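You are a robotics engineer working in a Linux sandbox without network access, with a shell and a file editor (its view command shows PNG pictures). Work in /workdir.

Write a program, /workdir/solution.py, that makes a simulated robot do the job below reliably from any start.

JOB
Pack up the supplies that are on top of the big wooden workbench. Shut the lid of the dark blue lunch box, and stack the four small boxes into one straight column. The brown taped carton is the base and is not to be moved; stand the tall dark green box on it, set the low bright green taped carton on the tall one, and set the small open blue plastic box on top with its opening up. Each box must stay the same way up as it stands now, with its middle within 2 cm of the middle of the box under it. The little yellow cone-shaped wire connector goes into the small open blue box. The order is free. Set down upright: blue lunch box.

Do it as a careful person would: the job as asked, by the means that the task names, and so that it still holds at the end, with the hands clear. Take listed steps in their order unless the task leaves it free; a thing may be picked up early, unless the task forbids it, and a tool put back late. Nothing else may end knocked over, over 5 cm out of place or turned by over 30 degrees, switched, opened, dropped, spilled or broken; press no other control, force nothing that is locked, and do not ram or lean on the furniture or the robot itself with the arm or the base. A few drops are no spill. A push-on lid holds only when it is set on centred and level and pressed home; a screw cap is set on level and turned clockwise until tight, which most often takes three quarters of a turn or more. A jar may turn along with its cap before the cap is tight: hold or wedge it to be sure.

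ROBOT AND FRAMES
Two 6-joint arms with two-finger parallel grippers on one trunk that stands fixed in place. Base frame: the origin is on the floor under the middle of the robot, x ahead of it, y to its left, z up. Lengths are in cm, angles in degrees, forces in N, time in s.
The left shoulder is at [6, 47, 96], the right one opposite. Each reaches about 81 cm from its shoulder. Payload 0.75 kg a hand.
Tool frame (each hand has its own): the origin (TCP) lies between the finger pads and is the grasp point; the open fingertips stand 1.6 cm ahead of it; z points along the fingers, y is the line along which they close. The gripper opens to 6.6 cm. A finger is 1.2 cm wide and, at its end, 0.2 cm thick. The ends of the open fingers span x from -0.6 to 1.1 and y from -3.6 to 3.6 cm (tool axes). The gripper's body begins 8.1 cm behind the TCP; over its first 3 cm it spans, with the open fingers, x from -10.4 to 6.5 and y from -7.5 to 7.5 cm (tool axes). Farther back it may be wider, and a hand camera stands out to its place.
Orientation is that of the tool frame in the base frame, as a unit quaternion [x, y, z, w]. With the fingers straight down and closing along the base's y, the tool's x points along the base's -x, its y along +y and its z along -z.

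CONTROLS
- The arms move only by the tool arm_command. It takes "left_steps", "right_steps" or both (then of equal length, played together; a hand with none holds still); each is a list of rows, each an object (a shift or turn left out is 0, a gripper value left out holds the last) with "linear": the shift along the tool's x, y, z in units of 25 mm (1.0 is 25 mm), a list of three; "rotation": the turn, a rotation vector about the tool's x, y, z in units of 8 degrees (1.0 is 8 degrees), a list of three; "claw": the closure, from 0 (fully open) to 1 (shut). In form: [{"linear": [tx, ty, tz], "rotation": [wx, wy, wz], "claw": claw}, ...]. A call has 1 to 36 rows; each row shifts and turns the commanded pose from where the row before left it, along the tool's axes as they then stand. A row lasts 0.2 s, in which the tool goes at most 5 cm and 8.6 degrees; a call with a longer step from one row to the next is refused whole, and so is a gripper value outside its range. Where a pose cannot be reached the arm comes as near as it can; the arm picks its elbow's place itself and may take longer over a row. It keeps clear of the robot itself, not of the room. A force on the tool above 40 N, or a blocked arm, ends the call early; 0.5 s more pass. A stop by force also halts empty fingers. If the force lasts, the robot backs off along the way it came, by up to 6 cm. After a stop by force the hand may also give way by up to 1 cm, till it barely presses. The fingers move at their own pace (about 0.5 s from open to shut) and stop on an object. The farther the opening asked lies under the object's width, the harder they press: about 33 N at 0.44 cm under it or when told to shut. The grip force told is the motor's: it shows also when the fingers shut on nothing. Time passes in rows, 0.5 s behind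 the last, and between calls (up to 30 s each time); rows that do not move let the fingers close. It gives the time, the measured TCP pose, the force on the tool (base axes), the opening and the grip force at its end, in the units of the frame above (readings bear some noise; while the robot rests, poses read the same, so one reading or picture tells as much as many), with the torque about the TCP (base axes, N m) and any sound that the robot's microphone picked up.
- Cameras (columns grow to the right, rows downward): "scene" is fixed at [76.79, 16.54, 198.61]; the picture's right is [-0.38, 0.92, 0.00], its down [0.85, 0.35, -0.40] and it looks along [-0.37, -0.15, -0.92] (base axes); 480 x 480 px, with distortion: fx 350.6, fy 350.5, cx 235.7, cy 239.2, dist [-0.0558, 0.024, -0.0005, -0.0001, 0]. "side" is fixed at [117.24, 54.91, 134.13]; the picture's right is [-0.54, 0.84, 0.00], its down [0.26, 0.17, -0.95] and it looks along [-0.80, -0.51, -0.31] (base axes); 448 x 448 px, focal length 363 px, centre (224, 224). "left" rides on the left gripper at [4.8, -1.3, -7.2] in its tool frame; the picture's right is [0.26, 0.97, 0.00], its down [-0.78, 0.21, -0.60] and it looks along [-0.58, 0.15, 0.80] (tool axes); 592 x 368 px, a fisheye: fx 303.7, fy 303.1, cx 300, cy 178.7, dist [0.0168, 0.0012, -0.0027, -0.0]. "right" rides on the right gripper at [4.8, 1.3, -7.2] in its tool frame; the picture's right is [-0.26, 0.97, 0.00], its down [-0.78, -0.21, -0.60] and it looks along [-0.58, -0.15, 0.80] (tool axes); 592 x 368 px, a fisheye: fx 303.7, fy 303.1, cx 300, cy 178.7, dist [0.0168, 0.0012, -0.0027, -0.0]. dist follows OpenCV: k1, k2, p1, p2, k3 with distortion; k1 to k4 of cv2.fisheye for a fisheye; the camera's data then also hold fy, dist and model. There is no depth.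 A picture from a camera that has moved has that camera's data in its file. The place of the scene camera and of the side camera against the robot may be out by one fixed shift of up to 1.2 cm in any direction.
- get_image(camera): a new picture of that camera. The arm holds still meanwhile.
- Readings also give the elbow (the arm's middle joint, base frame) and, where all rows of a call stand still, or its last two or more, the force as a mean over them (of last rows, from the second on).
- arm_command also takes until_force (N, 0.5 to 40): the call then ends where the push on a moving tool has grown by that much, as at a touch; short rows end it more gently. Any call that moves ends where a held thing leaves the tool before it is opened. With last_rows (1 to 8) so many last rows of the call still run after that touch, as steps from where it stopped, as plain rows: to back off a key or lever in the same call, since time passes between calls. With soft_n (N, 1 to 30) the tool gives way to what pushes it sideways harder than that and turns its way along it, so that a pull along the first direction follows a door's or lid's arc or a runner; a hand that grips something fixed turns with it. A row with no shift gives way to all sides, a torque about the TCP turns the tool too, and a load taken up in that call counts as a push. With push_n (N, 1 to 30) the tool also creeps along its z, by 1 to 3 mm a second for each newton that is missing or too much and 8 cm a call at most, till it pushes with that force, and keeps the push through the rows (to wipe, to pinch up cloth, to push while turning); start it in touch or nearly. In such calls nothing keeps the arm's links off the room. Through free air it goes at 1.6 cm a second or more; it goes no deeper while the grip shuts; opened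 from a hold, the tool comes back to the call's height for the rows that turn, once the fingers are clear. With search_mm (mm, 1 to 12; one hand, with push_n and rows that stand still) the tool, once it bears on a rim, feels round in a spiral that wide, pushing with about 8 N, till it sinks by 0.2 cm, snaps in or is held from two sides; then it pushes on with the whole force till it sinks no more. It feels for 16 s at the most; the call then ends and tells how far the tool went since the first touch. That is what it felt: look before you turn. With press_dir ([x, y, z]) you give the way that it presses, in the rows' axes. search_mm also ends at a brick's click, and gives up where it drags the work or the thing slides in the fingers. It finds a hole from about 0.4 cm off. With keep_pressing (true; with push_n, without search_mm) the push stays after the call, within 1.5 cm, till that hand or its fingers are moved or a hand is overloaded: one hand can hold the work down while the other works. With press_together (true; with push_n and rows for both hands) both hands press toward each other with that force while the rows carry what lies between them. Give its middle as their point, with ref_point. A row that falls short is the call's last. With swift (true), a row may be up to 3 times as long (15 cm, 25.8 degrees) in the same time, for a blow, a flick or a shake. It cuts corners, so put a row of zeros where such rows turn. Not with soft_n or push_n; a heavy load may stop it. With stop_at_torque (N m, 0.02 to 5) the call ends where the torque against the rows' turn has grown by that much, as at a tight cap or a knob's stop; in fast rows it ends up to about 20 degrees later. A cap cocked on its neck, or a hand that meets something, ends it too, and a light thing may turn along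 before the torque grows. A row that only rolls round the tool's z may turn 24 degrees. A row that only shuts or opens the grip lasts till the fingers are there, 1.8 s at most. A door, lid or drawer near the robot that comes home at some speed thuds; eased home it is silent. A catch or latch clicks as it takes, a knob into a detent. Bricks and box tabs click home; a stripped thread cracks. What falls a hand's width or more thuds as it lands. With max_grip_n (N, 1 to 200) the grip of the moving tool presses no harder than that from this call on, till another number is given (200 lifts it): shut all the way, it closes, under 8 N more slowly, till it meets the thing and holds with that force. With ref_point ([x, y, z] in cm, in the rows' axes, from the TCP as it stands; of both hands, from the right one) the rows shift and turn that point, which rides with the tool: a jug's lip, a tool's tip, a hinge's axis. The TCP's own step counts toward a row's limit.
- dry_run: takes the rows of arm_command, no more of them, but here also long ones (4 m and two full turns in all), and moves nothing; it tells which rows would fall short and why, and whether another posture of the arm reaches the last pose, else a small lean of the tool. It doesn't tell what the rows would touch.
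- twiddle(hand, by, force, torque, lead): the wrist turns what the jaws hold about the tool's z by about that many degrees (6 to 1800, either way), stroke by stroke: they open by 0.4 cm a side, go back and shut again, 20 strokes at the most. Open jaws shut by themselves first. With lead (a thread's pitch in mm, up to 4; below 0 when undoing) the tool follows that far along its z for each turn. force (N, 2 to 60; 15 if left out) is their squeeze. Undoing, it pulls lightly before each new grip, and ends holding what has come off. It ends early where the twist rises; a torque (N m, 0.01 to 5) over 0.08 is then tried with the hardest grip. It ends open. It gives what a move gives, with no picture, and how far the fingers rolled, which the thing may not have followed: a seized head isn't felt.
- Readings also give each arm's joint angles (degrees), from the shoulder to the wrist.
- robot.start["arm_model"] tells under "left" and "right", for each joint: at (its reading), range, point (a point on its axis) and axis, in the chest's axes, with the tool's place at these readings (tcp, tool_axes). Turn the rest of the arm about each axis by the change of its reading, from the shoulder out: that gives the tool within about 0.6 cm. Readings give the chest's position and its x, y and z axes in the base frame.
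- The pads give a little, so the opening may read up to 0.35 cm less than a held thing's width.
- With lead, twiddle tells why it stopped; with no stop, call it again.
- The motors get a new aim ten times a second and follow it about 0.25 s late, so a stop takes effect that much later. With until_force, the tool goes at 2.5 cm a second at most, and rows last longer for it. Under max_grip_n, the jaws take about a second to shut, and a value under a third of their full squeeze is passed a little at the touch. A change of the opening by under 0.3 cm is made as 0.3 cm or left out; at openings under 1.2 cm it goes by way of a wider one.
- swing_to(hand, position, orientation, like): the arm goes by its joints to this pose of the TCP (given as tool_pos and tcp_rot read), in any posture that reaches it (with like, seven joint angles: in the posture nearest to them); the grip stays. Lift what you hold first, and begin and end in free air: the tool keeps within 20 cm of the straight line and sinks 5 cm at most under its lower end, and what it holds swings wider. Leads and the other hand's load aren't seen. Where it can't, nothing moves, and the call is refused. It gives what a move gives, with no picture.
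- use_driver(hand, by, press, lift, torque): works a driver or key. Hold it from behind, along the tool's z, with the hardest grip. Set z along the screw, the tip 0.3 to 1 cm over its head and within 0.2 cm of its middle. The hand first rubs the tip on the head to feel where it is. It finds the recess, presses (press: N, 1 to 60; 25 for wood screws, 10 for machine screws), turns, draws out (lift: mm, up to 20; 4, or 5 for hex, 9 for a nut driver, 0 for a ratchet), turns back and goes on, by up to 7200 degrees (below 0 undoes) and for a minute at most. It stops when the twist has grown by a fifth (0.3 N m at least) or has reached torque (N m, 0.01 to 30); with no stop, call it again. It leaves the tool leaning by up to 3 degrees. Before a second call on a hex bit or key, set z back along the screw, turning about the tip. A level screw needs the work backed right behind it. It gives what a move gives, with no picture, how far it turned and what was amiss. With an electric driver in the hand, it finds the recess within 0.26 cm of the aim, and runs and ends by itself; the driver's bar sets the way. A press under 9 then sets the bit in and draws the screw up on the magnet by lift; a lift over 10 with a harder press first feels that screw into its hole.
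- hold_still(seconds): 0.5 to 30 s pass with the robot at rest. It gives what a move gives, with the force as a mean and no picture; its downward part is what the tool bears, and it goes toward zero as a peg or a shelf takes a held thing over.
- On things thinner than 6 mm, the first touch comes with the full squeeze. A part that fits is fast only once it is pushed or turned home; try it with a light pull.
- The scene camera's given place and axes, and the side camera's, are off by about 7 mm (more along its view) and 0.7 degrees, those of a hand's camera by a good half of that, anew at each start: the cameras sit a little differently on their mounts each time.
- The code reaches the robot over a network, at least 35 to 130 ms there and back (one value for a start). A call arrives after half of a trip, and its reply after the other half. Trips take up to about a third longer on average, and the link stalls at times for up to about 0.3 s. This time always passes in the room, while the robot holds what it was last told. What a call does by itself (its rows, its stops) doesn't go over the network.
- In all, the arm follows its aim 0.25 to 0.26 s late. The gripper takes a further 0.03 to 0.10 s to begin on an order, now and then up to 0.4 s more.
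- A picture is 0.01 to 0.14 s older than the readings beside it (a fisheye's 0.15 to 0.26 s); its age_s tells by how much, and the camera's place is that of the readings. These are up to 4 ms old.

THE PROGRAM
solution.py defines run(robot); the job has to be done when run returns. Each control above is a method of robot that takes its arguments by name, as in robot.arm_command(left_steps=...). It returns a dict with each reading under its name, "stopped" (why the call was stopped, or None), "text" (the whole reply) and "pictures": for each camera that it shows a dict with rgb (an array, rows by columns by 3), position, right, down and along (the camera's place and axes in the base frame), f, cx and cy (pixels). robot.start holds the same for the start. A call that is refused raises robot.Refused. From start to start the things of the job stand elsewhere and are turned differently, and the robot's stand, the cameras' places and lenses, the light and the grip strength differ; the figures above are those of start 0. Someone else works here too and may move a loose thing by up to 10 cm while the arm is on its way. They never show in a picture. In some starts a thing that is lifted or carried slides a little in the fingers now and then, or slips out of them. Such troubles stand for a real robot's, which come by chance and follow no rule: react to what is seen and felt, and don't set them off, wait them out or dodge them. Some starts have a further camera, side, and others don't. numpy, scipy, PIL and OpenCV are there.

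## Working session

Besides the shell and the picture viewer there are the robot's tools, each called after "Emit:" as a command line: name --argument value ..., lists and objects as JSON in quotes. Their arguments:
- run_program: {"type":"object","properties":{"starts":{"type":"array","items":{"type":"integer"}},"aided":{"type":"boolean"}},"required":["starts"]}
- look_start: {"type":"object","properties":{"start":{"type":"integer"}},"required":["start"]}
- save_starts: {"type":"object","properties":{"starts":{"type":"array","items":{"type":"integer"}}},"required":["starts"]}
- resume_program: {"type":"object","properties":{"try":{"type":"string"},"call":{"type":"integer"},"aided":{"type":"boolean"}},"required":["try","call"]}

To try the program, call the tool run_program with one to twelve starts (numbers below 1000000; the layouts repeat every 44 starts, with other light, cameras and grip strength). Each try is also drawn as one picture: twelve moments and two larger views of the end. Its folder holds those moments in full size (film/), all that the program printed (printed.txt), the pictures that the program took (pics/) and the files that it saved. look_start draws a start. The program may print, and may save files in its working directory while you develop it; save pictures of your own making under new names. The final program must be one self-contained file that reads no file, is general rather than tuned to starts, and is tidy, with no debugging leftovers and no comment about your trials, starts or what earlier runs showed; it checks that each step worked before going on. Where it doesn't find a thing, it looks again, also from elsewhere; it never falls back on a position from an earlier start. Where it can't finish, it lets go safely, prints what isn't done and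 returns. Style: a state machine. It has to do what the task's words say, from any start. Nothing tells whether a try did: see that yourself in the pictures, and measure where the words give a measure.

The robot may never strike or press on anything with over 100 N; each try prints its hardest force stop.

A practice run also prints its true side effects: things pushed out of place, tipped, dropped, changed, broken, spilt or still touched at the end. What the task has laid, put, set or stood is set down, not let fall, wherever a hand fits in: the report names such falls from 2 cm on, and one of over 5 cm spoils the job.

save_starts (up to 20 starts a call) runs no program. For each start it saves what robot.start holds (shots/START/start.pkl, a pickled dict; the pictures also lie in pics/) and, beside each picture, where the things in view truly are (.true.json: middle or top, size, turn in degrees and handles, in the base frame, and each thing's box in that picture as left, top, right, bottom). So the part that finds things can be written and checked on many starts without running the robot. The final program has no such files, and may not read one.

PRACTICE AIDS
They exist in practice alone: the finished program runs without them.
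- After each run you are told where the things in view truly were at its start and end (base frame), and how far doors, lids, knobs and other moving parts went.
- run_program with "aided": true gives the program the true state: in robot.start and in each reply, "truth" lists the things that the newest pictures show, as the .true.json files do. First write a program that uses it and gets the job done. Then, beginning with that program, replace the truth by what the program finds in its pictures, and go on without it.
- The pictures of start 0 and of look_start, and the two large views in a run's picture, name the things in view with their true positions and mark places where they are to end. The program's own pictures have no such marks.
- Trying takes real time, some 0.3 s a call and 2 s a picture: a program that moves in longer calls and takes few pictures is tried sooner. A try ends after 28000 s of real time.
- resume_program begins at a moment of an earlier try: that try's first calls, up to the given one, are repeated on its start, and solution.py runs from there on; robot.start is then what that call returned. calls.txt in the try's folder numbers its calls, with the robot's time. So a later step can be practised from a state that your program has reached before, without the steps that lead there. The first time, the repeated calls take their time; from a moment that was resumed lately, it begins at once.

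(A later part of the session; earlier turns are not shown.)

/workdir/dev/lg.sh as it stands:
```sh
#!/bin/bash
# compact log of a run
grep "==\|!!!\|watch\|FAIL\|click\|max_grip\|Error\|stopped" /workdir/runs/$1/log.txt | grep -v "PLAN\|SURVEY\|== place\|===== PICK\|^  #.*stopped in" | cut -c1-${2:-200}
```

```bash
cd /workdir/dev; ./lg.sh 017_start26 230
```

```text
===== ALIGN cpu 3
===== LID cpu 4
  #20 t36 r 2 [ 30.82 -51.54 121.92] q [-10 -25  85   0 100   0] F [ 6 -3  7] w 0.04 0.1 {'max_grip_n': 10}  
  #26 t58 r 6 [ 57.59 -38.38  99.26] q [10 22 73 -1 68 12] F [ 7  4 12] w 0.04 0.1   ['heard: click']
== left wire connector pitch 80 [0.1  0.1  0.84] gate 5.0 None None
    sight left wire connector FAIL err [ 0.02 -0.15 -0.11  0.14  1.16 -0.24 -4.78  1.29  0.13] rel [-0.79 -0.66  7.2 ] truth [63.1, 21.4, 91.2] yaw -19.0 tilt 0
!!!! the wire connector does not show in front of the fingers
===== RECOVER cpu 7
===== ALIGN cpu 8
== right tall dark green box pitch 12 [-0.   0.   3.5] gate 8.0 (array([ 57.15,   0.85, 103.5 ]), 50) brown carton
  #65 t128 r 2 [ 65.34 -13.54 100.57] q [ 40  40  70 -92  38 108] F [-16 -12   0] w 5.87 23.5 {'max_grip_n': 25}  
===== PLACE cpu 11
    watch load [ 54.5   -0.25 104.58] lean 1.2 d26 el23 ERR prior [ 0.11 -0.51  3.08] seen [-0.56  0.99  0.58] fused [-0.56  0.99  0.58] truth [58.9, -2.8, 104.0] yaw 50.0 tilt 0
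    watch load [ 57.02   0.86 104.67] lean 0.6 d27 el21 ERR prior [-0.33  1.2   0.6 ] seen [-0.59  1.14  0.29] fused [-0.51  1.14  0.27] truth [61.4, -1.8, 104.4] yaw 50.0 tilt 0
    watchDOWN load [ 57.6    0.69 103.5 ] lean 0.1 d28 el23 ERR prior [-0.6   1.15  0.26] seen [-0.01  1.28  0.  ] fused [-0.01  1.28  0.  ] truth [61.5, -1.8, 103.5] yaw 49.0 tilt 0
== left bright green carton pitch 36 [-0.   0.   0.9] gate 6.7 (array([47.47, 15.  , 92.  ]), 30) None
  #113 t207 l 2 [59.93 11.56 92.98] q [ 43  39  72 -58  39  80] F [ 1 -4  5] w 4.93 17.8 {'max_grip_n': 20}  
===== PLACE cpu 21
!!!! the bright green carton slipped out of the fingers
===== RECOVER cpu 21
===== ALIGN cpu 21
== left bright green carton pitch 32 [-0.   0.   0.9] gate 7.3 (array([47.47, 12.  , 92.  ]), 30) None
  #141 t264 l 2 [54.16 14.11 92.79] q [ 50  36  80 -67  57 103] F [-7  7  3] w 4.93 18.2 {'max_grip_n': 20}  
===== PLACE cpu 26
    watch load [44.06 14.38 94.89] lean 1.1 d32 el25 ERR prior [-0.01  1.04 -0.02] seen [-0.22  1.3  -0.96] fused [-0.33  1.3  -0.91] truth [49.6, 13.1, 95.8] yaw 30.0 tilt 1
!!!! the bright green carton does not show in the hand
===== RECOVER cpu 28
===== ALIGN cpu 29
== left bright green carton pitch 32 [-0.   0.   0.3] gate 8.4 (array([47.47, 12.  , 92.  ]), 30) None
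  #193 t360 l 2 [54.28 14.28 92.16] q [ 49  36  81 -68  56 104] F [-11  12   2] w 4.93 18.0 {'max_grip_n': 20}  
===== PLACE cpu 32
    sight right tall dark green box FAIL err [ 0.2  -0.27 -0.15 -1.18  0.22 -2.12 -4.4  -0.58 -0.04] rel [-17.17   7.18  -4.64] truth [61.4, -1.8, 103.5] yaw 49.0 tilt 0
    watch load [45.13 14.56 95.62] lean 0.3 d35 el15 ERR prior [0.06 0.55 0.05] seen [-0.01 -0.19 -0.18] fused [ 0.   -0.19 -0.18] truth [49.6, 13.1, 95.8] yaw 30.0 tilt 0
    watch load [47.44 12.   93.67] lean 0.8 d33 el20 ERR prior [-0.15 -0.13 -0.22] seen [-0.2  -0.09 -0.12] fused [-0.15 -0.09 -0.13] truth [52.0, 10.7, 93.8] yaw 30.0 tilt 0
    watchDOWN load [47.25 11.4  92.  ] lean 1.3 d33 el23 ERR prior [-0.18 -0.09 -0.16] seen [-0.75  0.09 -0.  ] fused [-0.75  0.09 -0.  ] truth [52.0, 10.7, 92.0] yaw 29.0 tilt 0
===== CHECK cpu 37
    == pile tall dark green box [-0.36 -1.11  0.  ] truth [61.4, -1.8, 103.5] yaw 49.0 tilt 0
== right bright green carton pitch 28 [-3.6  0.   0.9] gate 4.9 (array([ 57.21,  -0.59, 113.  ]), 43) tall dark green box
  #241 t459 r 2 [49.29  8.57 93.09] q [ 59  48  60 -63  29  79] F [-12 -21   3] w 4.93 18.0 {'max_grip_n': 20}  
===== PLACE cpu 47
    watch load [ 54.75  -3.07 116.07] lean 5.4 d27 el2 ERR prior [ 0.26 -0.58  0.26] seen [ 0.19 -0.03 -0.03] fused [ 0.24 -0.04 -0.03] truth [58.8, -4.1, 116.1] yaw 42.0 tilt 5
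    watch load [ 57.34  -0.56 114.95] lean 0.6 d27 el5 ERR prior [ 0.14  0.04 -0.34] seen [-0.03  0.1  -0.14] fused [ 0.09  0.1  -0.15] truth [61.4, -1.8, 115.1] yaw 42.0 tilt 1
!!!! the bright green carton does not show in the hand
===== RECOVER cpu 50
===== ALIGN cpu 51
== right bright green carton pitch 28 [-3.6  0.   0.9] gate 4.9 (array([ 57.22,  -0.59, 113.  ]), 43) tall dark green box
  #318 t573 r 2 [49.17  8.84 93.07] q [ 59  48  60 -63  29  79] F [ -6 -12   4] w 4.93 18.0 {'max_grip_n': 20}  
===== PLACE cpu 54
    watch load [ 54.79  -1.31 114.61] lean 1.9 d25 el6 ERR prior [ 0.64 -0.35  2.51] seen [-0.48  1.41  0.51] fused [-0.48  1.41  0.51] truth [58.5, -3.9, 114.1] yaw 43.0 tilt 2
    watch load [ 57.35  -0.56 114.69] lean 0.5 d27 el5 ERR prior [-0.35  1.35  0.16] seen [-0.39  1.38  0.09] fused [-0.36  1.38  0.09] truth [61.1, -3.1, 114.6] yaw 43.0 tilt 1
    watchDOWN load [ 58.36  -1.14 113.01] lean 0.9 d28 el9 ERR prior [-0.47  1.35  0.17] seen [0.76 1.75 0.01] fused [0.76 1.75 0.01] truth [60.9, -3.3, 113.0] yaw 42.0 tilt 1
    watch load [ 56.71  -0.56 114.84] lean 0.4 d26 el5 ERR prior [0.82 1.85 0.02] seen [-0.41  1.61  0.31] fused [0.4  1.62 0.24] truth [59.7, -2.8, 114.6] yaw 43.0 tilt 1
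    watch load [ 56.9   -0.45 114.91] lean 0.3 d26 el5 ERR prior [0.34 1.65 0.23] seen [-0.57  1.58  0.57] fused [0.04 1.58 0.51] truth [60.2, -2.9, 114.4] yaw 42.0 tilt 1
    watchDOWN load [ 57.77  -1.43 113.01] lean 0.7 d28 el9 ERR prior [0.03 1.59 0.48] seen [ 1.03  1.39 -0.09] fused [ 1.03  1.39 -0.09] truth [60.4, -3.1, 113.1] yaw 42.0 tilt 1
    watch load [ 57.06  -0.16 114.96] lean 0.3 d26 el5 ERR prior [ 1.04  1.33 -0.01] seen [-0.24  1.62  0.44] fused [0.61 1.61 0.36] truth [59.9, -2.3, 114.6] yaw 42.0 tilt 1
    watch load [ 56.96  -0.28 114.79] lean 0.3 d26 el5 ERR prior [0.69 1.63 0.3 ] seen [-0.51  1.72  0.46] fused [0.27 1.72 0.39] truth [60.0, -2.7, 114.4] yaw 41.0 tilt 1
    watchDOWN load [ 57.84  -1.65 113.02] lean 1.0 d28 el9 ERR prior [0.14 1.64 0.45] seen [1.43 1.3  0.02] fused [1.43 1.3  0.02] truth [60.1, -3.0, 113.0] yaw 41.0 tilt 1
===== CHECK cpu 62
    == pile tall dark green box [-0.48 -1.01  0.  ] truth [61.5, -1.8, 103.5] yaw 49.0 tilt 0
    == pile bright green carton [-1.43 -1.34  0.  ] truth [60.2, -3.0, 113.0] yaw 41.0 tilt 0
== left wire connector pitch 40 [-0.43  0.25  0.71] gate 5.0 None None
  #406 t692 l 2 [62.69 20.99 91.96] q [ 38  46  60 -54  62  88] F [-11   7   2] w 1.33 8.9 {'max_grip_n': 10}  
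===== STOW cpu 74
    == spilt False yellow max 0.00 sum 0.0 truth [58.7, 29.2, 91.6] yaw -121.0 tilt 0 truth [57.1, 28.0, 93.5] yaw 0.0 tilt 0
===== CHECK cpu 75
    == pile tall dark green box [-0.24 -1.23  0.  ] truth [61.5, -1.8, 103.5] yaw 49.0 tilt 0
    == pile bright green carton [-1.24 -1.27  0.  ] truth [60.2, -3.0, 113.0] yaw 41.0 tilt 0
== right bright green carton pitch 28 [-3.6  0.   0.9] gate 4.9 (array([ 57.42,  -0.38, 113.  ]), 43) tall dark green box
  #464 t780 r 2 [ 57.75  -5.74 114.  ] q [37 27 57  7 35 -5] F [-11 -10   0] w 4.93 18.6 {'max_grip_n': 20}  
===== PLACE cpu 85
    watch load [ 54.86  -2.58 116.96] lean 0.5 d27 el1 ERR prior [ 0.11  0.08 -0.25] seen [-0.11  0.62  0.07] fused [0.04 0.62 0.06] truth [58.5, -4.4, 116.9] yaw 41.0 tilt 0
    watch load [ 57.64  -0.14 114.15] lean 0.3 d27 el7 ERR prior [0.11 0.57 0.33] seen [ 0.    0.85 -0.04] fused [ 0.05  0.85 -0.05] truth [61.2, -2.2, 114.2] yaw 41.0 tilt 0
    watchDOWN load [ 56.95  -0.18 112.99] lean 0.7 d27 el9 ERR prior [ 0.01  0.77 -0.07] seen [-0.38  0.75 -0.01] fused [-0.38  0.75 -0.01] truth [60.8, -2.4, 113.0] yaw 41.0 tilt 0
== left open blue box pitch 40 [-0.   0.   0.7] gate 9.0 (array([47.24, 12.  , 93.5 ]), 15) None
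  #516 t846 l 2 [57.25 27.84 94.26] q [ 28  18 103 -60  24  77] F [-11   4   2] w 5.62 15.3 {'max_grip_n': 15}  
===== PLACE cpu 95
    watch load [45.86 14.14 97.14] lean 1.2 d36 el31 ERR prior [0.48 0.6  0.04] seen [ 0.64 -1.19 -0.57] fused [ 0.44 -1.2  -0.46] truth [48.7, 12.8, 97.6] yaw 15.0 tilt 1
    watch load [47.24 12.13 95.03] lean 0.2 d36 el35 ERR prior [ 0.45 -1.23 -0.43] seen [ 0.69 -1.16 -0.7 ] fused [ 0.5  -1.16 -0.57] truth [50.1, 10.8, 95.6] yaw 15.0 tilt 1
!!!! the open blue box does not show in the hand
===== RECOVER cpu 97
===== ALIGN cpu 98
== left open blue box pitch 32 [-0.   0.   0.7] gate 9.5 (array([47.24, 12.  , 93.5 ]), 15) None
  #569 t950 l 2 [57.36 27.96 94.13] q [ 29  18 108 -90  23 107] F [-12   5   2] w 5.65 13.8 {'max_grip_n': 15}  
===== PLACE cpu 104
    watch load [44.35 14.44 97.28] lean 0.2 d36 el23 ERR prior [0.52 0.96 0.09] seen [ 0.17  0.77 -0.16] fused [ 0.3   0.77 -0.22] truth [49.2, 12.8, 97.5] yaw 15.0 tilt 1
    watch load [47.21 12.07 94.95] lean 0.4 d35 el28 ERR prior [ 0.2   0.72 -0.22] seen [ 0.22  0.72 -0.37] fused [ 0.17  0.72 -0.35] truth [52.0, 10.5, 95.3] yaw 14.0 tilt 1
    watchDOWN load [47.09 11.11 93.49] lean 1.9 d35 el31 ERR prior [ 0.07  0.78 -0.34] seen [-0.85  0.94 -0.01] fused [-0.85  0.94 -0.01] truth [52.3, 10.5, 93.5] yaw 14.0 tilt 0
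== right open blue box pitch 12 [-3.85  0.    2.  ] gate 4.6 (array([ 56.68,  -1.14, 118.5 ]), 41) bright green carton
  #605 t1018 r 2 [49.35  9.15 95.29] q [ 64  56  51 -88  49 104] F [2 5 3] w 5.65 13.8 {'max_grip_n': 15}  
===== PLACE cpu 111
    watch load [ 54.45  -2.24 121.61] lean 2.4 d27 el5 ERR prior [ 0.54 -0.88  0.61] seen [-0.4   0.9  -0.04] fused [ 0.25  0.86 -0.09] truth [57.8, -3.9, 121.7] yaw 39.0 tilt 3
    watch load [ 56.4   -0.8  119.55] lean 1.1 d28 el9 ERR prior [0.47 0.92 0.18] seen [-1.18  1.   -0.1 ] fused [-0.15  1.   -0.25] truth [60.0, -2.9, 119.8] yaw 39.0 tilt 1
    watch load [ 56.7   -0.86 120.11] lean 0.1 d28 el8 ERR prior [-0.19  0.97 -0.22] seen [-0.69  1.13 -0.25] fused [-0.37  1.13 -0.29] truth [60.4, -3.2, 120.4] yaw 39.0 tilt 1
    watchDOWN load [ 55.53  -0.54 118.52] lean 2.9 d27 el12 ERR prior [-0.33  1.   -0.44] seen [-1.61  0.9  -0.08] fused [-1.61  0.9  -0.08] truth [60.2, -3.6, 118.5] yaw 39.0 tilt 0
    watch load [ 56.99  -1.22 119.78] lean 0.7 d29 el9 ERR prior [-1.51  1.04  0.08] seen [-0.76  1.23 -0.2 ] fused [-1.26  1.23 -0.12] truth [61.3, -4.3, 119.9] yaw 40.0 tilt 3
    watchDOWN load [ 56.52  -1.2  118.5 ] lean 0.4 d29 el11 ERR prior [-1.34  1.18 -0.22] seen [-1.49  1.06  0.  ] fused [-1.49  1.06  0.  ] truth [61.0, -4.2, 118.4] yaw 40.0 tilt 1
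===== CHECK cpu 116
    == pile tall dark green box [-0.41 -1.14  0.  ] truth [61.5, -1.8, 103.5] yaw 49.0 tilt 0
    == pile bright green carton [-0.88 -0.78  0.  ] truth [60.7, -2.4, 112.9] yaw 41.0 tilt 0
    == pile open blue box [ 0.29 -1.74  0.  ] truth [61.0, -4.2, 118.4] yaw 40.0 tilt 0
== right open blue box pitch 12 [-3.85  0.    2.  ] gate 4.6 (array([ 56.75,  -0.94, 118.5 ]), 41) bright green carton
  #691 t1133 r 2 [ 58.56  -7.1  120.97] q [36 22 62 10 19 -6] F [-16 -12  -3] w 5.65 14.4 {'max_grip_n': 15}  
===== PLACE cpu 123
    watch load [ 54.15  -3.26 122.28] lean 0.2 d28 el3 ERR prior [ 0.09  0.09 -0.05] seen [-0.09  0.52 -0.01] fused [ 0.03  0.51 -0.02] truth [57.7, -5.1, 122.3] yaw 42.0 tilt 0
    watch load [ 56.74  -0.88 119.96] lean 0.2 d28 el8 ERR prior [-0.09  0.41  0.06] seen [-0.3   0.52 -0.02] fused [-0.17  0.52 -0.04] truth [60.5, -2.9, 120.0] yaw 41.0 tilt 1
    watchDOWN load [ 55.73  -0.17 118.5 ] lean 0.3 d27 el11 ERR prior [-0.22  0.62 -0.17] seen [-1.39  0.57 -0.  ] fused [-1.39  0.57 -0.  ] truth [60.4, -3.0, 118.4] yaw 41.0 tilt 0
    watch load [ 57.08  -0.86 119.83] lean 0.0 d29 el8 ERR prior [-1.4   0.5   0.13] seen [-0.77  0.75 -0.23] fused [-1.2   0.76 -0.17] truth [61.5, -3.7, 120.0] yaw 40.0 tilt 0
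    watchDOWN load [ 56.42  -1.09 118.51] lean 0.9 d29 el11 ERR prior [-1.2   0.73 -0.29] seen [-1.32  0.61  0.01] fused [-1.32  0.61  0.01] truth [60.9, -3.9, 118.4] yaw 40.0 tilt 0
!!!! the open blue box does not stand where it was set
===== RECOVER cpu 127
===== ALIGN cpu 127
===== CHECK cpu 128
    == pile tall dark green box [-0.38 -1.04  0.  ] truth [61.5, -1.7, 103.5] yaw 49.0 tilt 0
    == pile bright green carton [-0.89 -0.79  0.  ] truth [60.6, -2.5, 113.0] yaw 41.0 tilt 0
    == pile open blue box [ 0.52 -1.29  0.  ] truth [61.0, -3.9, 118.5] yaw 40.0 tilt 0
===== FINISH cpu 134
```

```bash
cd /workdir/dev; ./lg.sh 017_start28 230;  ./lg.sh 017_start7 230 | grep -v "=====\|max_grip"; ./lg.sh 017_start0 230 | grep -v "=====\|max_grip"
```

```text
===== ALIGN cpu 3
===== LID cpu 4
  #20 t36 r 2 [ 30.82 -51.33 122.33] q [-10 -25  84   0 101   0] F [ 2 -1 -2] w 0.0 0.1 {'max_grip_n': 10}  
  #27 t60 r 5 [ 57.42 -39.32  99.22] q [ 8 22 74  0 68 10] F [ 9  0 16] w 0.0 0.0   ['heard: click']
== left wire connector pitch 90 [-0.3  0.   0.8] gate 5.0 None None
    sight left wire connector FAIL err [-0.2  -0.05 -0.35 -0.7  -0.81  0.95 -0.09  0.41  0.33] rel [-0.4  -0.    7.09] truth [56.6, 22.7, 91.2] yaw 122.0 tilt 0
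!!!! the wire connector does not show in front of the fingers
===== RECOVER cpu 7
===== ALIGN cpu 8
== left wire connector pitch 80 [0.13 0.04 0.84] gate 5.0 None None
  #61 t134 l 2 [56.61 22.61 92.03] q [ 24  38  60   4  73 -19] F [-12   5   1] w 1.29 8.3 {'max_grip_n': 10}  
===== STOW cpu 9
    == spilt False yellow max 0.00 sum 0.0 truth [56.5, 36.5, 91.6] yaw 64.0 tilt 0 truth [54.9, 36.0, 93.5] yaw 0.0 tilt 0
== left bright green carton pitch 60 [ 2.4 -0.   0.9] gate 5.1 (array([53.79, 15.  , 92.  ]), -45) None
  #102 t208 l 2 [59.33 10.16 92.84] q [ 40  50  41 -19  67  43] F [-4  3  4] w 4.9 18.0 {'max_grip_n': 20}  
===== PLACE cpu 22
    watch load [50.44 17.33 96.12] lean 1.1 d33 el25 ERR prior [ 0.04 -0.07 -0.1 ] seen [ 0.32  0.07 -0.16] fused [ 0.16  0.07 -0.08] truth [50.7, 17.6, 96.2] yaw -45.0 tilt 1
    watch load [53.92 14.94 93.29] lean 0.3 d34 el29 ERR prior [ 0.17  0.18 -0.01] seen [ 0.12 -0.02 -0.11] fused [ 0.12 -0.02 -0.11] truth [54.1, 15.3, 93.4] yaw -45.0 tilt 1
    watchDOWN load [54.01 14.75 92.  ] lean 0.6 d35 el31 ERR prior [ 0.07 -0.08 -0.12] seen [-0.04 -0.13 -0.  ] fused [-0.04 -0.13 -0.  ] truth [54.2, 15.3, 92.0] yaw -45.0 tilt 0
== right tall dark green box pitch 12 [-0.   0.   3.5] gate 8.0 (array([ 51.33,  -0.74, 103.5 ]), 85) brown carton
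  #140 t277 r 2 [ 51.5  -17.96 101.01] q [  48   17  108 -104   48  129] F [-10 -10   2] w 5.7 24.7 {'max_grip_n': 25}  
===== PLACE cpu 29
    watch load [ 48.87  -4.32 107.35] lean 1.4 d26 el25 ERR prior [-0.03  0.38 -0.15] seen [ 0.26  0.05 -0.01] fused [0.14 0.05 0.05] truth [49.0, -3.8, 107.3] yaw 84.0 tilt 1
    watch load [ 51.4   -0.83 102.13] lean 1.2 d28 el35 ERR prior [0.18 0.16 0.05] seen [ 0.13  0.25 -2.47] fused [ 0.13  0.25 -2.47] truth [51.4, -0.5, 104.6] yaw 86.0 tilt 1
!!!! the right hand meets nothing under it
===== RECOVER cpu 32
===== ALIGN cpu 34
== right tall dark green box pitch 12 [-1.12  0.    3.5 ] gate 6.8 (array([ 51.34,  -0.75, 103.5 ]), 85) brown carton
  #209 t409 r 2 [ 50.66 -18.05 100.94] q [  49   16  110 -105   50  130] F [-10 -10   1] w 5.66 25.1 {'max_grip_n': 25}  
===== PLACE cpu 37
    watch load [ 48.59  -4.5  107.49] lean 1.3 d26 el15 ERR prior [-0.74  0.41  0.11] seen [ 0.5  -0.13  0.07] fused [-0.24 -0.14  0.29] truth [49.1, -4.2, 107.2] yaw 85.0 tilt 2
    watch load [ 51.39  -0.96 104.78] lean 0.6 d26 el22 ERR prior [-0.15  0.1   0.32] seen [ 0.33  0.1  -0.06] fused [-0.03  0.1   0.08] truth [51.6, -0.6, 104.7] yaw 85.0 tilt 1
    watchDOWN load [ 51.59  -1.08 103.5 ] lean 0.3 d27 el24 ERR prior [0.04 0.05 0.03] seen [ 0.21  0.02 -0.1 ] fused [ 0.21  0.02 -0.1 ] truth [51.7, -0.5, 103.6] yaw 85.0 tilt 1
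== left bright green carton pitch 28 [-0.   0.   0.9] gate 8.0 (array([ 51.49,  -0.95, 113.  ]), -50) tall dark green box
  #249 t488 l 2 [54.53 15.43 93.02] q [  28   23  105  121   17 -131] F [-8  6  2] w 4.9 17.4 {'max_grip_n': 20}  
===== PLACE cpu 44
    watch load [ 48.62   1.88 116.93] lean 0.3 d26 el1 ERR prior [-0.27 -0.01 -0.14] seen [-0.62  0.01  0.24] fused [-0.39  0.01  0.23] truth [49.2, 2.4, 116.7] yaw -50.0 tilt 0
    watch load [ 51.37  -0.87 114.19] lean 1.1 d27 el7 ERR prior [-0.32 -0.12  0.24] seen [-0.43 -0.11 -0.  ] fused [-0.38 -0.11 -0.01] truth [51.9, -0.3, 114.2] yaw -50.0 tilt 1
    watchDOWN load [ 51.25  -1.   113.01] lean 2.0 d27 el10 ERR prior [-0.37 -0.1   0.08] seen [-0.41 -0.12  0.01] fused [-0.41 -0.12  0.01] truth [51.8, -0.4, 113.0] yaw -50.0 tilt 1
== left open blue box pitch 20 [-1.28  0.    0.7 ] gate 7.4 (array([ 51.32,  -0.98, 118.5 ]), -50) bright green carton
  #292 t560 l 2 [53.79 36.39 94.2 ] q [ 21  12 129  37 -35 -25] F [-8  3  2] w 5.62 15.2 {'max_grip_n': 15}  
===== PLACE cpu 49
    watch load [ 48.71   1.44 122.8 ] lean 0.4 d27 el11 ERR prior [ 0.21  0.51 -0.04] seen [-1.04 -0.07  0.37] fused [-0.2  -0.05  0.2 ] truth [49.3, 2.2, 122.6] yaw -50.0 tilt 0
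    watch load [ 51.22  -1.13 119.72] lean 0.3 d28 el17 ERR prior [-0.25 -0.08  0.2 ] seen [-0.15 -0.22 -0.22] fused [-0.29 -0.22 -0.18] truth [51.8, -0.2, 119.9] yaw -50.0 tilt 0
    watchDOWN load [ 50.83  -1.16 118.48] lean 2.3 d28 el20 ERR prior [-0.24 -0.25 -0.25] seen [-0.66 -0.2  -0.12] fused [-0.66 -0.2  -0.12] truth [51.7, 0.0, 118.5] yaw -50.0 tilt 0
===== CHECK cpu 53
    == pile tall dark green box [ 0.24 -0.29  0.  ] truth [51.8, -0.7, 103.4] yaw 85.0 tilt 0
    == pile bright green carton [-0.05  0.19  0.  ] truth [51.8, -0.4, 112.9] yaw -50.0 tilt 0
    == pile open blue box [0.09 0.39 0.  ] truth [51.7, 0.0, 118.4] yaw -50.0 tilt 0
===== FINISH cpu 57
  #25 t56 r 5 [ 57.86 -38.85  99.47] q [ 9 22 74  1 67 11] F [5 2 8] w 0.02 0.0   ['heard: click']
== left wire connector pitch 70 [-0.03 -0.01  0.85] gate 5.0 None None
    == spilt False yellow max 0.00 sum 0.0 truth [60.2, 39.5, 91.6] yaw -115.0 tilt 0 truth [59.1, 39.6, 93.5] yaw 1.0 tilt 0
== right tall dark green box pitch 12 [-0.   0.   3.5] gate 8.0 (array([ 60.27,  -1.74, 103.5 ]), 17) brown carton
    watch load [ 56.8   -4.76 107.81] lean 0.7 d28 el7 ERR prior [-0.21  0.39 -0.25] seen [0.07 0.07 0.09] fused [-0.07  0.07  0.11] truth [55.9, -4.8, 107.7] yaw 18.0 tilt 1
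    watch load [ 60.4   -1.82 104.94] lean 0.3 d28 el13 ERR prior [-0.09  0.21  0.19] seen [0.13 0.18 0.  ] fused [-0.03  0.18  0.04] truth [59.4, -1.9, 104.9] yaw 17.0 tilt 0
    watchDOWN load [ 60.27  -1.85 103.49] lean 0.4 d28 el16 ERR prior [-0.01  0.22  0.05] seen [-0.02  0.14 -0.01] fused [-0.02  0.14 -0.01] truth [59.3, -1.9, 103.5] yaw 17.0 tilt 0
== left bright green carton pitch 28 [-3.6  0.   0.9] gate 4.9 (array([ 60.21,  -1.75, 113.  ]), -43) tall dark green box
    watch load [ 57.26   1.22 116.47] lean 1.3 d27 el0 ERR prior [-0.48 -0.1   0.1 ] seen [-0.12 -0.01 -0.03] fused [-0.35 -0.01 -0.03] truth [56.6, 1.3, 116.5] yaw -41.0 tilt 1
  #123 t232 l swing_to [ 56.38   0.57 115.55] q [42 33 44  2 39 -3] F [10 -9  7] w 4.92 17.3  stopped (left hand): the force on the tool passed its limit at 40 N (the readings are from after the stop); the commanded pose is now th
!!!! the left arm stopped: stopped (left hand): the force on the tool passed its limit at 40 N (the readings are from after the stop); the commanded pose is now the measured one
    watch load [ 60.25  -1.71 113.78] lean 1.0 d27 el6 ERR prior [-0.35 -0.14  0.2 ] seen [-0.28 -0.21 -0.13] fused [-0.34 -0.21 -0.12] truth [59.5, -1.5, 113.9] yaw -41.0 tilt 1
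    watchDOWN load [ 60.25  -1.58 112.98] lean 0.5 d27 el8 ERR prior [-0.33 -0.18 -0.14] seen [-0.33 -0.2  -0.02] fused [-0.33 -0.2  -0.02] truth [59.5, -1.4, 113.0] yaw -41.0 tilt 0
== left open blue box pitch 12 [-3.85  0.    2.  ] gate 4.6 (array([ 59.97,  -1.85, 118.5 ]), -42) bright green carton
    watch load [ 57.     1.24 122.85] lean 0.3 d28 el2 ERR prior [ 0.1   0.06 -0.37] seen [0.   0.12 0.05] fused [0.08 0.12 0.05] truth [56.4, 1.5, 122.8] yaw -41.0 tilt 1
    watch load [ 59.77  -1.95 119.75] lean 1.0 d29 el8 ERR prior [0.1  0.08 0.24] seen [-0.15  0.06 -0.03] fused [-0.02  0.06 -0.05] truth [59.2, -1.6, 119.8] yaw -42.0 tilt 1
    watchDOWN load [ 58.89  -2.44 118.52] lean 3.0 d28 el11 ERR prior [-0.04  0.03 -0.21] seen [-1.07  0.07 -0.08] fused [-1.07  0.07 -0.08] truth [59.2, -1.5, 118.5] yaw -42.0 tilt 0
    watch load [ 60.01  -2.15 119.96] lean 1.4 d29 el8 ERR prior [-1.14  0.14  0.07] seen [-0.79 -0.1  -0.07] fused [-1.03 -0.1  -0.04] truth [60.2, -1.1, 120.0] yaw -42.0 tilt 3
    watchDOWN load [ 60.45  -1.47 118.47] lean 2.6 d30 el11 ERR prior [-0.92 -0.15 -0.07] seen [-0.29 -0.14 -0.23] fused [-0.29 -0.14 -0.23] truth [60.0, -0.8, 118.7] yaw -42.0 tilt 4
    == pile tall dark green box [-0.16 -0.19  0.  ] truth [59.3, -1.9, 103.5] yaw 17.0 tilt 0
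    == pile bright green carton [0.04 0.56 0.  ] truth [59.4, -1.4, 113.0] yaw -41.0 tilt 0
    == pile open blue box [0.65 0.65 0.  ] truth [60.1, -0.7, 118.5] yaw -41.0 tilt 0
  #26 t60 r 4 [ 56.53 -38.54  99.1 ] q [11 21 75 -3 70  8] F [16  4 22] w 0.07 0.4   ['heard: click']
== left wire connector pitch 70 [-0.03 -0.01  0.85] gate 5.0 None None
    == spilt False yellow max 0.00 sum 0.0 truth [61.3, 43.7, 91.6] yaw 83.0 tilt 0 truth [60.7, 43.7, 93.5] yaw 1.0 tilt 0
== right tall dark green box pitch 12 [-0.   0.   3.5] gate 8.0 (array([ 64.26,  -5.66, 103.5 ]), 53) brown carton
    watch load [ 60.68  -7.22 104.9 ] lean 1.9 d27 el15 ERR prior [-0.24  0.26  2.52] seen [-0.37  0.7   0.1 ] fused [-0.37  0.7   0.1 ] truth [61.1, -9.1, 104.8] yaw 53.0 tilt 1
    watch load [ 64.22  -5.8  104.84] lean 0.9 d28 el14 ERR prior [-0.2   0.7   0.22] seen [-0.32  0.64  0.05] fused [-0.27  0.64  0.04] truth [64.7, -7.6, 104.8] yaw 52.0 tilt 0
    watchDOWN load [ 64.34  -5.6  103.49] lean 0.9 d29 el17 ERR prior [-0.26  0.73 -0.  ] seen [-0.37  0.82 -0.01] fused [-0.37  0.82 -0.01] truth [64.8, -7.6, 103.5] yaw 52.0 tilt 1
== left bright green carton pitch 32 [-0.   0.   0.9] gate 7.3 (array([46.8,  0. , 92. ]), -90) None
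    sight right tall dark green box FAIL err [ 0.12 -0.1  -0.5   0.72 -0.97  2.86 -0.86  1.75 -2.75] rel [-18.18  12.79   5.66] truth [64.7, -7.6, 103.5] yaw 52.0 tilt 0
    watch load [46.72  3.65 95.72] lean 3.7 d36 el44 ERR prior [-1.08  0.1  -0.24] seen [ 0.33 -0.32 -0.97] fused [-0.37 -0.33 -0.28] truth [47.1, 2.1, 96.0] yaw -86.0 tilt 3
    watch load [46.91  0.26 93.25] lean 0.7 d35 el50 ERR prior [-0.34 -0.51 -0.16] seen [ 0.28 -0.46 -0.95] fused [-0.14 -0.46 -0.45] truth [47.1, -1.4, 93.7] yaw -91.0 tilt 0
    watchDOWN load [46.59 -0.12 92.  ] lean 1.9 d36 el52 ERR prior [-0.1  -0.47 -0.53] seen [-0.42 -0.37 -0.  ] fused [-0.42 -0.37 -0.  ] truth [47.0, -1.6, 92.0] yaw -91.0 tilt 0
== right bright green carton pitch 28 [-3.6  0.   0.9] gate 4.9 (array([ 64.21,  -5.57, 113.  ]), 37) tall dark green box
    watch load [ 60.81  -7.04 116.87] lean 0.2 d27 el-7 ERR prior [ 0.79 -0.64 -0.31] seen [-0.67 -0.1  -0.14] fused [ 0.26 -0.11 -0.03] truth [61.2, -8.8, 116.9] yaw -143.0 tilt 0
    watch load [ 64.46  -5.46 114.26] lean 0.8 d28 el-1 ERR prior [ 0.12 -0.01  0.1 ] seen [ 0.58  0.22 -0.03] fused [ 0.29  0.22 -0.04] truth [64.6, -7.5, 114.3] yaw -144.0 tilt 1
    watchDOWN load [ 64.35  -5.69 113.  ] lean 0.7 d29 el1 ERR prior [ 0.34  0.22 -0.04] seen [ 0.59  0.29 -0.  ] fused [ 0.59  0.29 -0.  ] truth [64.2, -7.6, 113.0] yaw -144.0 tilt 0
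== left open blue box pitch 50 [-0.   0.   0.7] gate 7.8 (array([46.62, 12.  , 93.5 ]), -90) None
    sight right bright green carton FAIL err [ 0.15 -0.34 -0.48  0.07 -0.4   3.91 -0.05  1.8  -0.57] rel [-18.46  12.04  -1.79] truth [64.2, -7.6, 113.0] yaw -144.0 tilt 0
    watch load [43.96 15.55 97.75] lean 0.9 d28 el30 ERR prior [-1.03  0.21  0.31] seen [0.35 0.51 0.12] fused [-0.35  0.52  0.55] truth [44.4, 13.6, 97.2] yaw -90.0 tilt 1
    watch load [46.91 12.28 95.29] lean 0.8 d29 el35 ERR prior [-0.64  0.58  0.17] seen [0.19 0.52 0.12] fused [-0.17  0.52  0.39] truth [47.2, 10.1, 94.9] yaw -90.0 tilt 1
    watch load [46.81 12.08 95.16] lean 0.4 d29 el36 ERR prior [-0.14  0.47  0.46] seen [0.27 0.47 0.3 ] fused [0.04 0.47 0.46] truth [46.9, 9.8, 94.7] yaw -89.0 tilt 1
    watchDOWN load [47.24 12.12 93.5 ] lean 0.1 d30 el38 ERR prior [0.06 0.53 0.42] seen [0.59 0.45 0.  ] fused [0.59 0.45 0.  ] truth [46.9, 9.5, 93.5] yaw -89.0 tilt 1
== right open blue box pitch 12 [-3.85  0.    2.  ] gate 4.6 (array([ 64.39,  -5.7 , 118.5 ]), 37) bright green carton
    watch load [ 62.13  -6.58 122.65] lean 0.6 d28 el-5 ERR prior [ 0.06 -1.28 -0.17] seen [-0.33  0.56  0.13] fused [-0.01  0.54  0.15] truth [61.6, -8.9, 122.5] yaw -143.0 tilt 0
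    watch load [ 64.22  -5.67 119.82] lean 0.7 d29 el1 ERR prior [0.03 0.71 0.23] seen [-0.2   0.62  0.02] fused [-0.05  0.62  0.02] truth [63.7, -8.1, 119.8] yaw -143.0 tilt 1
    watchDOWN load [ 64.28  -5.6  118.49] lean 0.5 d29 el3 ERR prior [-0.07  0.49  0.06] seen [-0.2   0.59 -0.01] fused [-0.2   0.59 -0.01] truth [63.9, -8.2, 118.5] yaw -143.0 tilt 0
    == pile tall dark green box [-0.32 -0.85  0.  ] truth [64.7, -7.6, 103.5] yaw 52.0 tilt 0
    == pile bright green carton [-0.45 -0.03  0.  ] truth [64.2, -7.7, 113.0] yaw -144.0 tilt 0
    == pile open blue box [-0.31 -0.61  0.  ] truth [63.9, -8.3, 118.5] yaw -143.0 tilt 0
```

```bash
cd /workdir/dev; grep -n "fit \|sight\|watch\|!!!!\|== " ../runs/017_start26/log.txt | sed -n '/== right tall/,/== left bright/p' | cut -c1-220; echo;  grep -B3 "does not show in the hand\|does not stand" ../runs/017_start26/log.txt | grep "fit\|!!!" | cut -c1-200; grep -B3 -A1 "102.13" ../runs/017_start28/log.txt | cut -c1-200; cat pm.py
```

```text
122:== right tall dark green box pitch 12 [-0.   0.   3.5] gate 8.0 (array([ 57.15,   0.85, 103.5 ]), 50) brown carton
129:    fit [2.6  6.59 2.8 ] #55 f0.86 s1.00 o0.98 x2.3 pose [0. 0. 0.] yaw0.0 lean0.0 cam [ 0.37 -0.49 -0.48  0.11  0.04 -0.03]
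130:    fit [ 8.5  6.  15. ] #55 f0.88 s1.00 o0.96 x1.9 pose [ 60.45 -11.44  97.5 ] yaw0.2 lean0.0 cam [ 0.13  0.3  -0.62  0.2  -0.8  -0.14]
131:    sight right tall dark green box OK err [ 0.31 -0.01 -0.09 -1.97 -0.18 -1.86 -4.93  1.08 -0.03] rel [-11.12  -3.89   9.46] truth [64.8, -12.8, 97.5] yaw 0.0 tilt 0
139:    fit [ 8.5  6.  15. ] #61 f1.00 s0.61 o1.00 x1.2 pose [ 60.44 -11.45  97.5 ] yaw0.8 lean0.0 cam [ 0.14  0.46 -0.17  0.09 -0.18 -0.07]
140:    sight right tall dark green box OK err [ 0.27  0.03 -0.21 -2.13 -0.11 -1.71 -4.85  1.55 -0.28] rel [-8.86  0.75  5.22] truth [64.8, -12.8, 97.5] yaw 0.0 tilt 0
144:    fit [ 8.5  6.  15. ] #63 f1.00 s0.59 o0.98 x0.3 pose [ 60.44 -11.46  97.5 ] yaw0.9 lean0.0 cam [ 0.01  0.04 -0.05 -0.    0.06 -0.04]
145:    sight right tall dark green box OK err [ 0.25  0.05 -0.19 -2.07 -0.11 -1.73 -4.85  1.61 -0.29] rel [-7.84  0.01  5.1 ] truth [64.8, -12.8, 97.5] yaw 0.0 tilt 0
151:===== PLACE cpu 11
152:== place
166:    fit [11.  7.  6.] #77 f0.65 s0.89 o0.78 x1.0 pose [57.14  0.85 93.  ] yaw125.2 lean0.0 cam [ 0.47  0.5  -0.14 -0.12 -0.49  0.66]
167:    sight left brown carton OK err [ 0.21 -0.25 -0.15  0.94  0.53 -0.35 -4.89  1.9   0.15] rel [17.12  5.11 17.78] truth [61.8, -0.6, 93.0] yaw 125.0 tilt 0
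169:    fit [ 8.5  6.  15. ] #78 f0.95 s0.84 o0.65 x3.8 pose [ 54.5   -0.25 104.58] yaw50.7 lean1.2 cam [0. 0. 0. 0. 0. 0.]
170:    watch load [ 54.5   -0.25 104.58] lean 1.2 d26 el23 ERR prior [ 0.11 -0.51  3.08] seen [-0.56  0.99  0.58] fused [-0.56  0.99  0.58] truth [58.9, -2.8, 104.0] yaw 50.0 tilt 0
178:    fit [ 8.5  6.  15. ] #83 f0.93 s0.76 o0.63 x0.5 pose [ 56.95   0.91 104.69] yaw50.7 lean0.3 cam [0. 0. 0. 0. 0. 0.]
179:    watch load [ 57.02   0.86 104.67] lean 0.6 d27 el21 ERR prior [-0.33  1.2   0.6 ] seen [-0.59  1.14  0.29] fused [-0.51  1.14  0.27] truth [61.4, -1.8, 104.4] yaw 50.0 tilt 0
183:    fit [ 8.5  6.  15. ] #85 f0.93 s0.78 o0.50 x0.9 pose [ 57.6    0.69 103.5 ] yaw50.3 lean0.1 cam [0. 0. 0. 0. 0. 0.]
184:    watchDOWN load [ 57.6    0.69 103.5 ] lean 0.1 d28 el23 ERR prior [-0.6   1.15  0.26] seen [-0.01  1.28  0.  ] fused [-0.01  1.28  0.  ] truth [61.5, -1.8, 103.5] yaw 49.0 tilt 0
191:    fit [ 8.5  6.  15. ] #90 f0.97 s1.00 o0.45 x0.4 pose [ 57.4    0.63 103.5 ] yaw49.9 lean0.0 cam [0. 0. 0. 0. 0. 0.]
192:===== SURVEY cpu 17
213:===== PLAN cpu 18
214:===== PICK cpu 20
215:== left bright green carton pitch 36 [-0.   0.   0.9] gate 6.7 (array([47.47, 15.  , 92.  ]), 30) None

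    fit [9. 5. 4.] #152 f0.00 s0.00 o0.00 x0.0 pose [47.47 11.91 93.4 ] yaw30.5 lean0.6 cam [0. 0. 0. 0. 0. 0.]
    fit [9. 5. 4.] #152 f0.00 s0.00 o0.00 x0.0 pose [47.47 11.91 93.4 ] yaw30.5 lean0.6 cam [0. 0. 0. 0. 0. 0.]
!!!! the bright green carton does not show in the hand
    fit [9. 5. 4.] #260 f0.88 s0.71 o0.38 x1.5 pose [ 56.89  -0.41 112.97] yaw40.9 lean1.0 cam [0. 0. 0. 0. 0. 0.]
!!!! the bright green carton does not show in the hand
    fit [9.5 5.7 7. ] #531 f0.71 s0.30 o0.44 x1.8 pose [46.84 10.95 93.5 ] yaw14.9 lean1.0 cam [0. 0. 0. 0. 0. 0.]
!!!! the open blue box does not show in the hand
    fit [9.5 5.7 7. ] #730 f0.97 s1.00 o0.39 x0.5 pose [ 56.7  -1.2 118.5] yaw40.9 lean0.0 cam [0. 0. 0. 0. 0. 0.]
!!!! the open blue box does not stand where it was set
  #158 t306 r swing_to [ 52.12  -0.77 109.07] q [  31   36   61 -100  -55   94] F [-21 -10  -6] w 5.7 24.1   
    follow miss [ 0.   -0.11 -0.45 -1.34 -0.62  0.25] dq [-0.03  0.07 -0.08 -1.59 -0.13  0.17] moved [-0.   0.1 -0.1  1.1 -0.1  0.5]
  #159 pic left
    fit [ 8.5  6.  15. ] #159 f0.93 s0.81 o0.63 x3.2 pose [ 51.4   -0.83 102.13] yaw85.6 lean1.2 cam [0. 0. 0. 0. 0. 0.]
    watch load [ 51.4   -0.83 102.13] lean 1.2 d28 el35 ERR prior [0.18 0.16 0.05] seen [ 0.13  0.25 -2.47] fused [ 0.13  0.25 -2.47] truth [51.4, -0.5, 104.6] yaw 86.0 tilt 1
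  #160 t310 r 10 [ 52.08  -0.8  109.89] q [  31   35   61 -100  -54   94] F [16  9 -7] w 5.7 24.4   
import sys,glob,cv2,numpy as np,os
out=sys.argv[1]; n=int(sys.argv[2]); fs=sys.argv[3:]
ims=[]
for f in fs:
    im=cv2.imread(f); cv2.putText(im,os.path.basename(f)[:-4],(5,18),0,0.55,(0,0,255),2); ims.append(im)
H=max(i.shape[0] for i in ims);W=max(i.shape[1] for i in ims)
ims=[cv2.copyMakeBorder(i,0,H-i.shape[0],0,W-i.shape[1],0) for i in ims]
while len(ims)%n: ims.append(ims[0]*0)
cv2.imwrite(out,np.vstack([np.hstack(ims[i:i+n]) for i in range(0,len(ims),n)]))
```

```bash
cd /workdir/dev; R=../runs/017_start26; python3 pm.py a.png 3 $R/fit077.jpg $R/fit078.jpg $R/fit090.jpg $R/fit152.jpg $R/fit260.jpg $R/fit531.jpg $R/fit730.jpg ../runs/017_start28/fit159.jpg ../runs/015_start0/fit139.jpg
```

```text
(no output)
```

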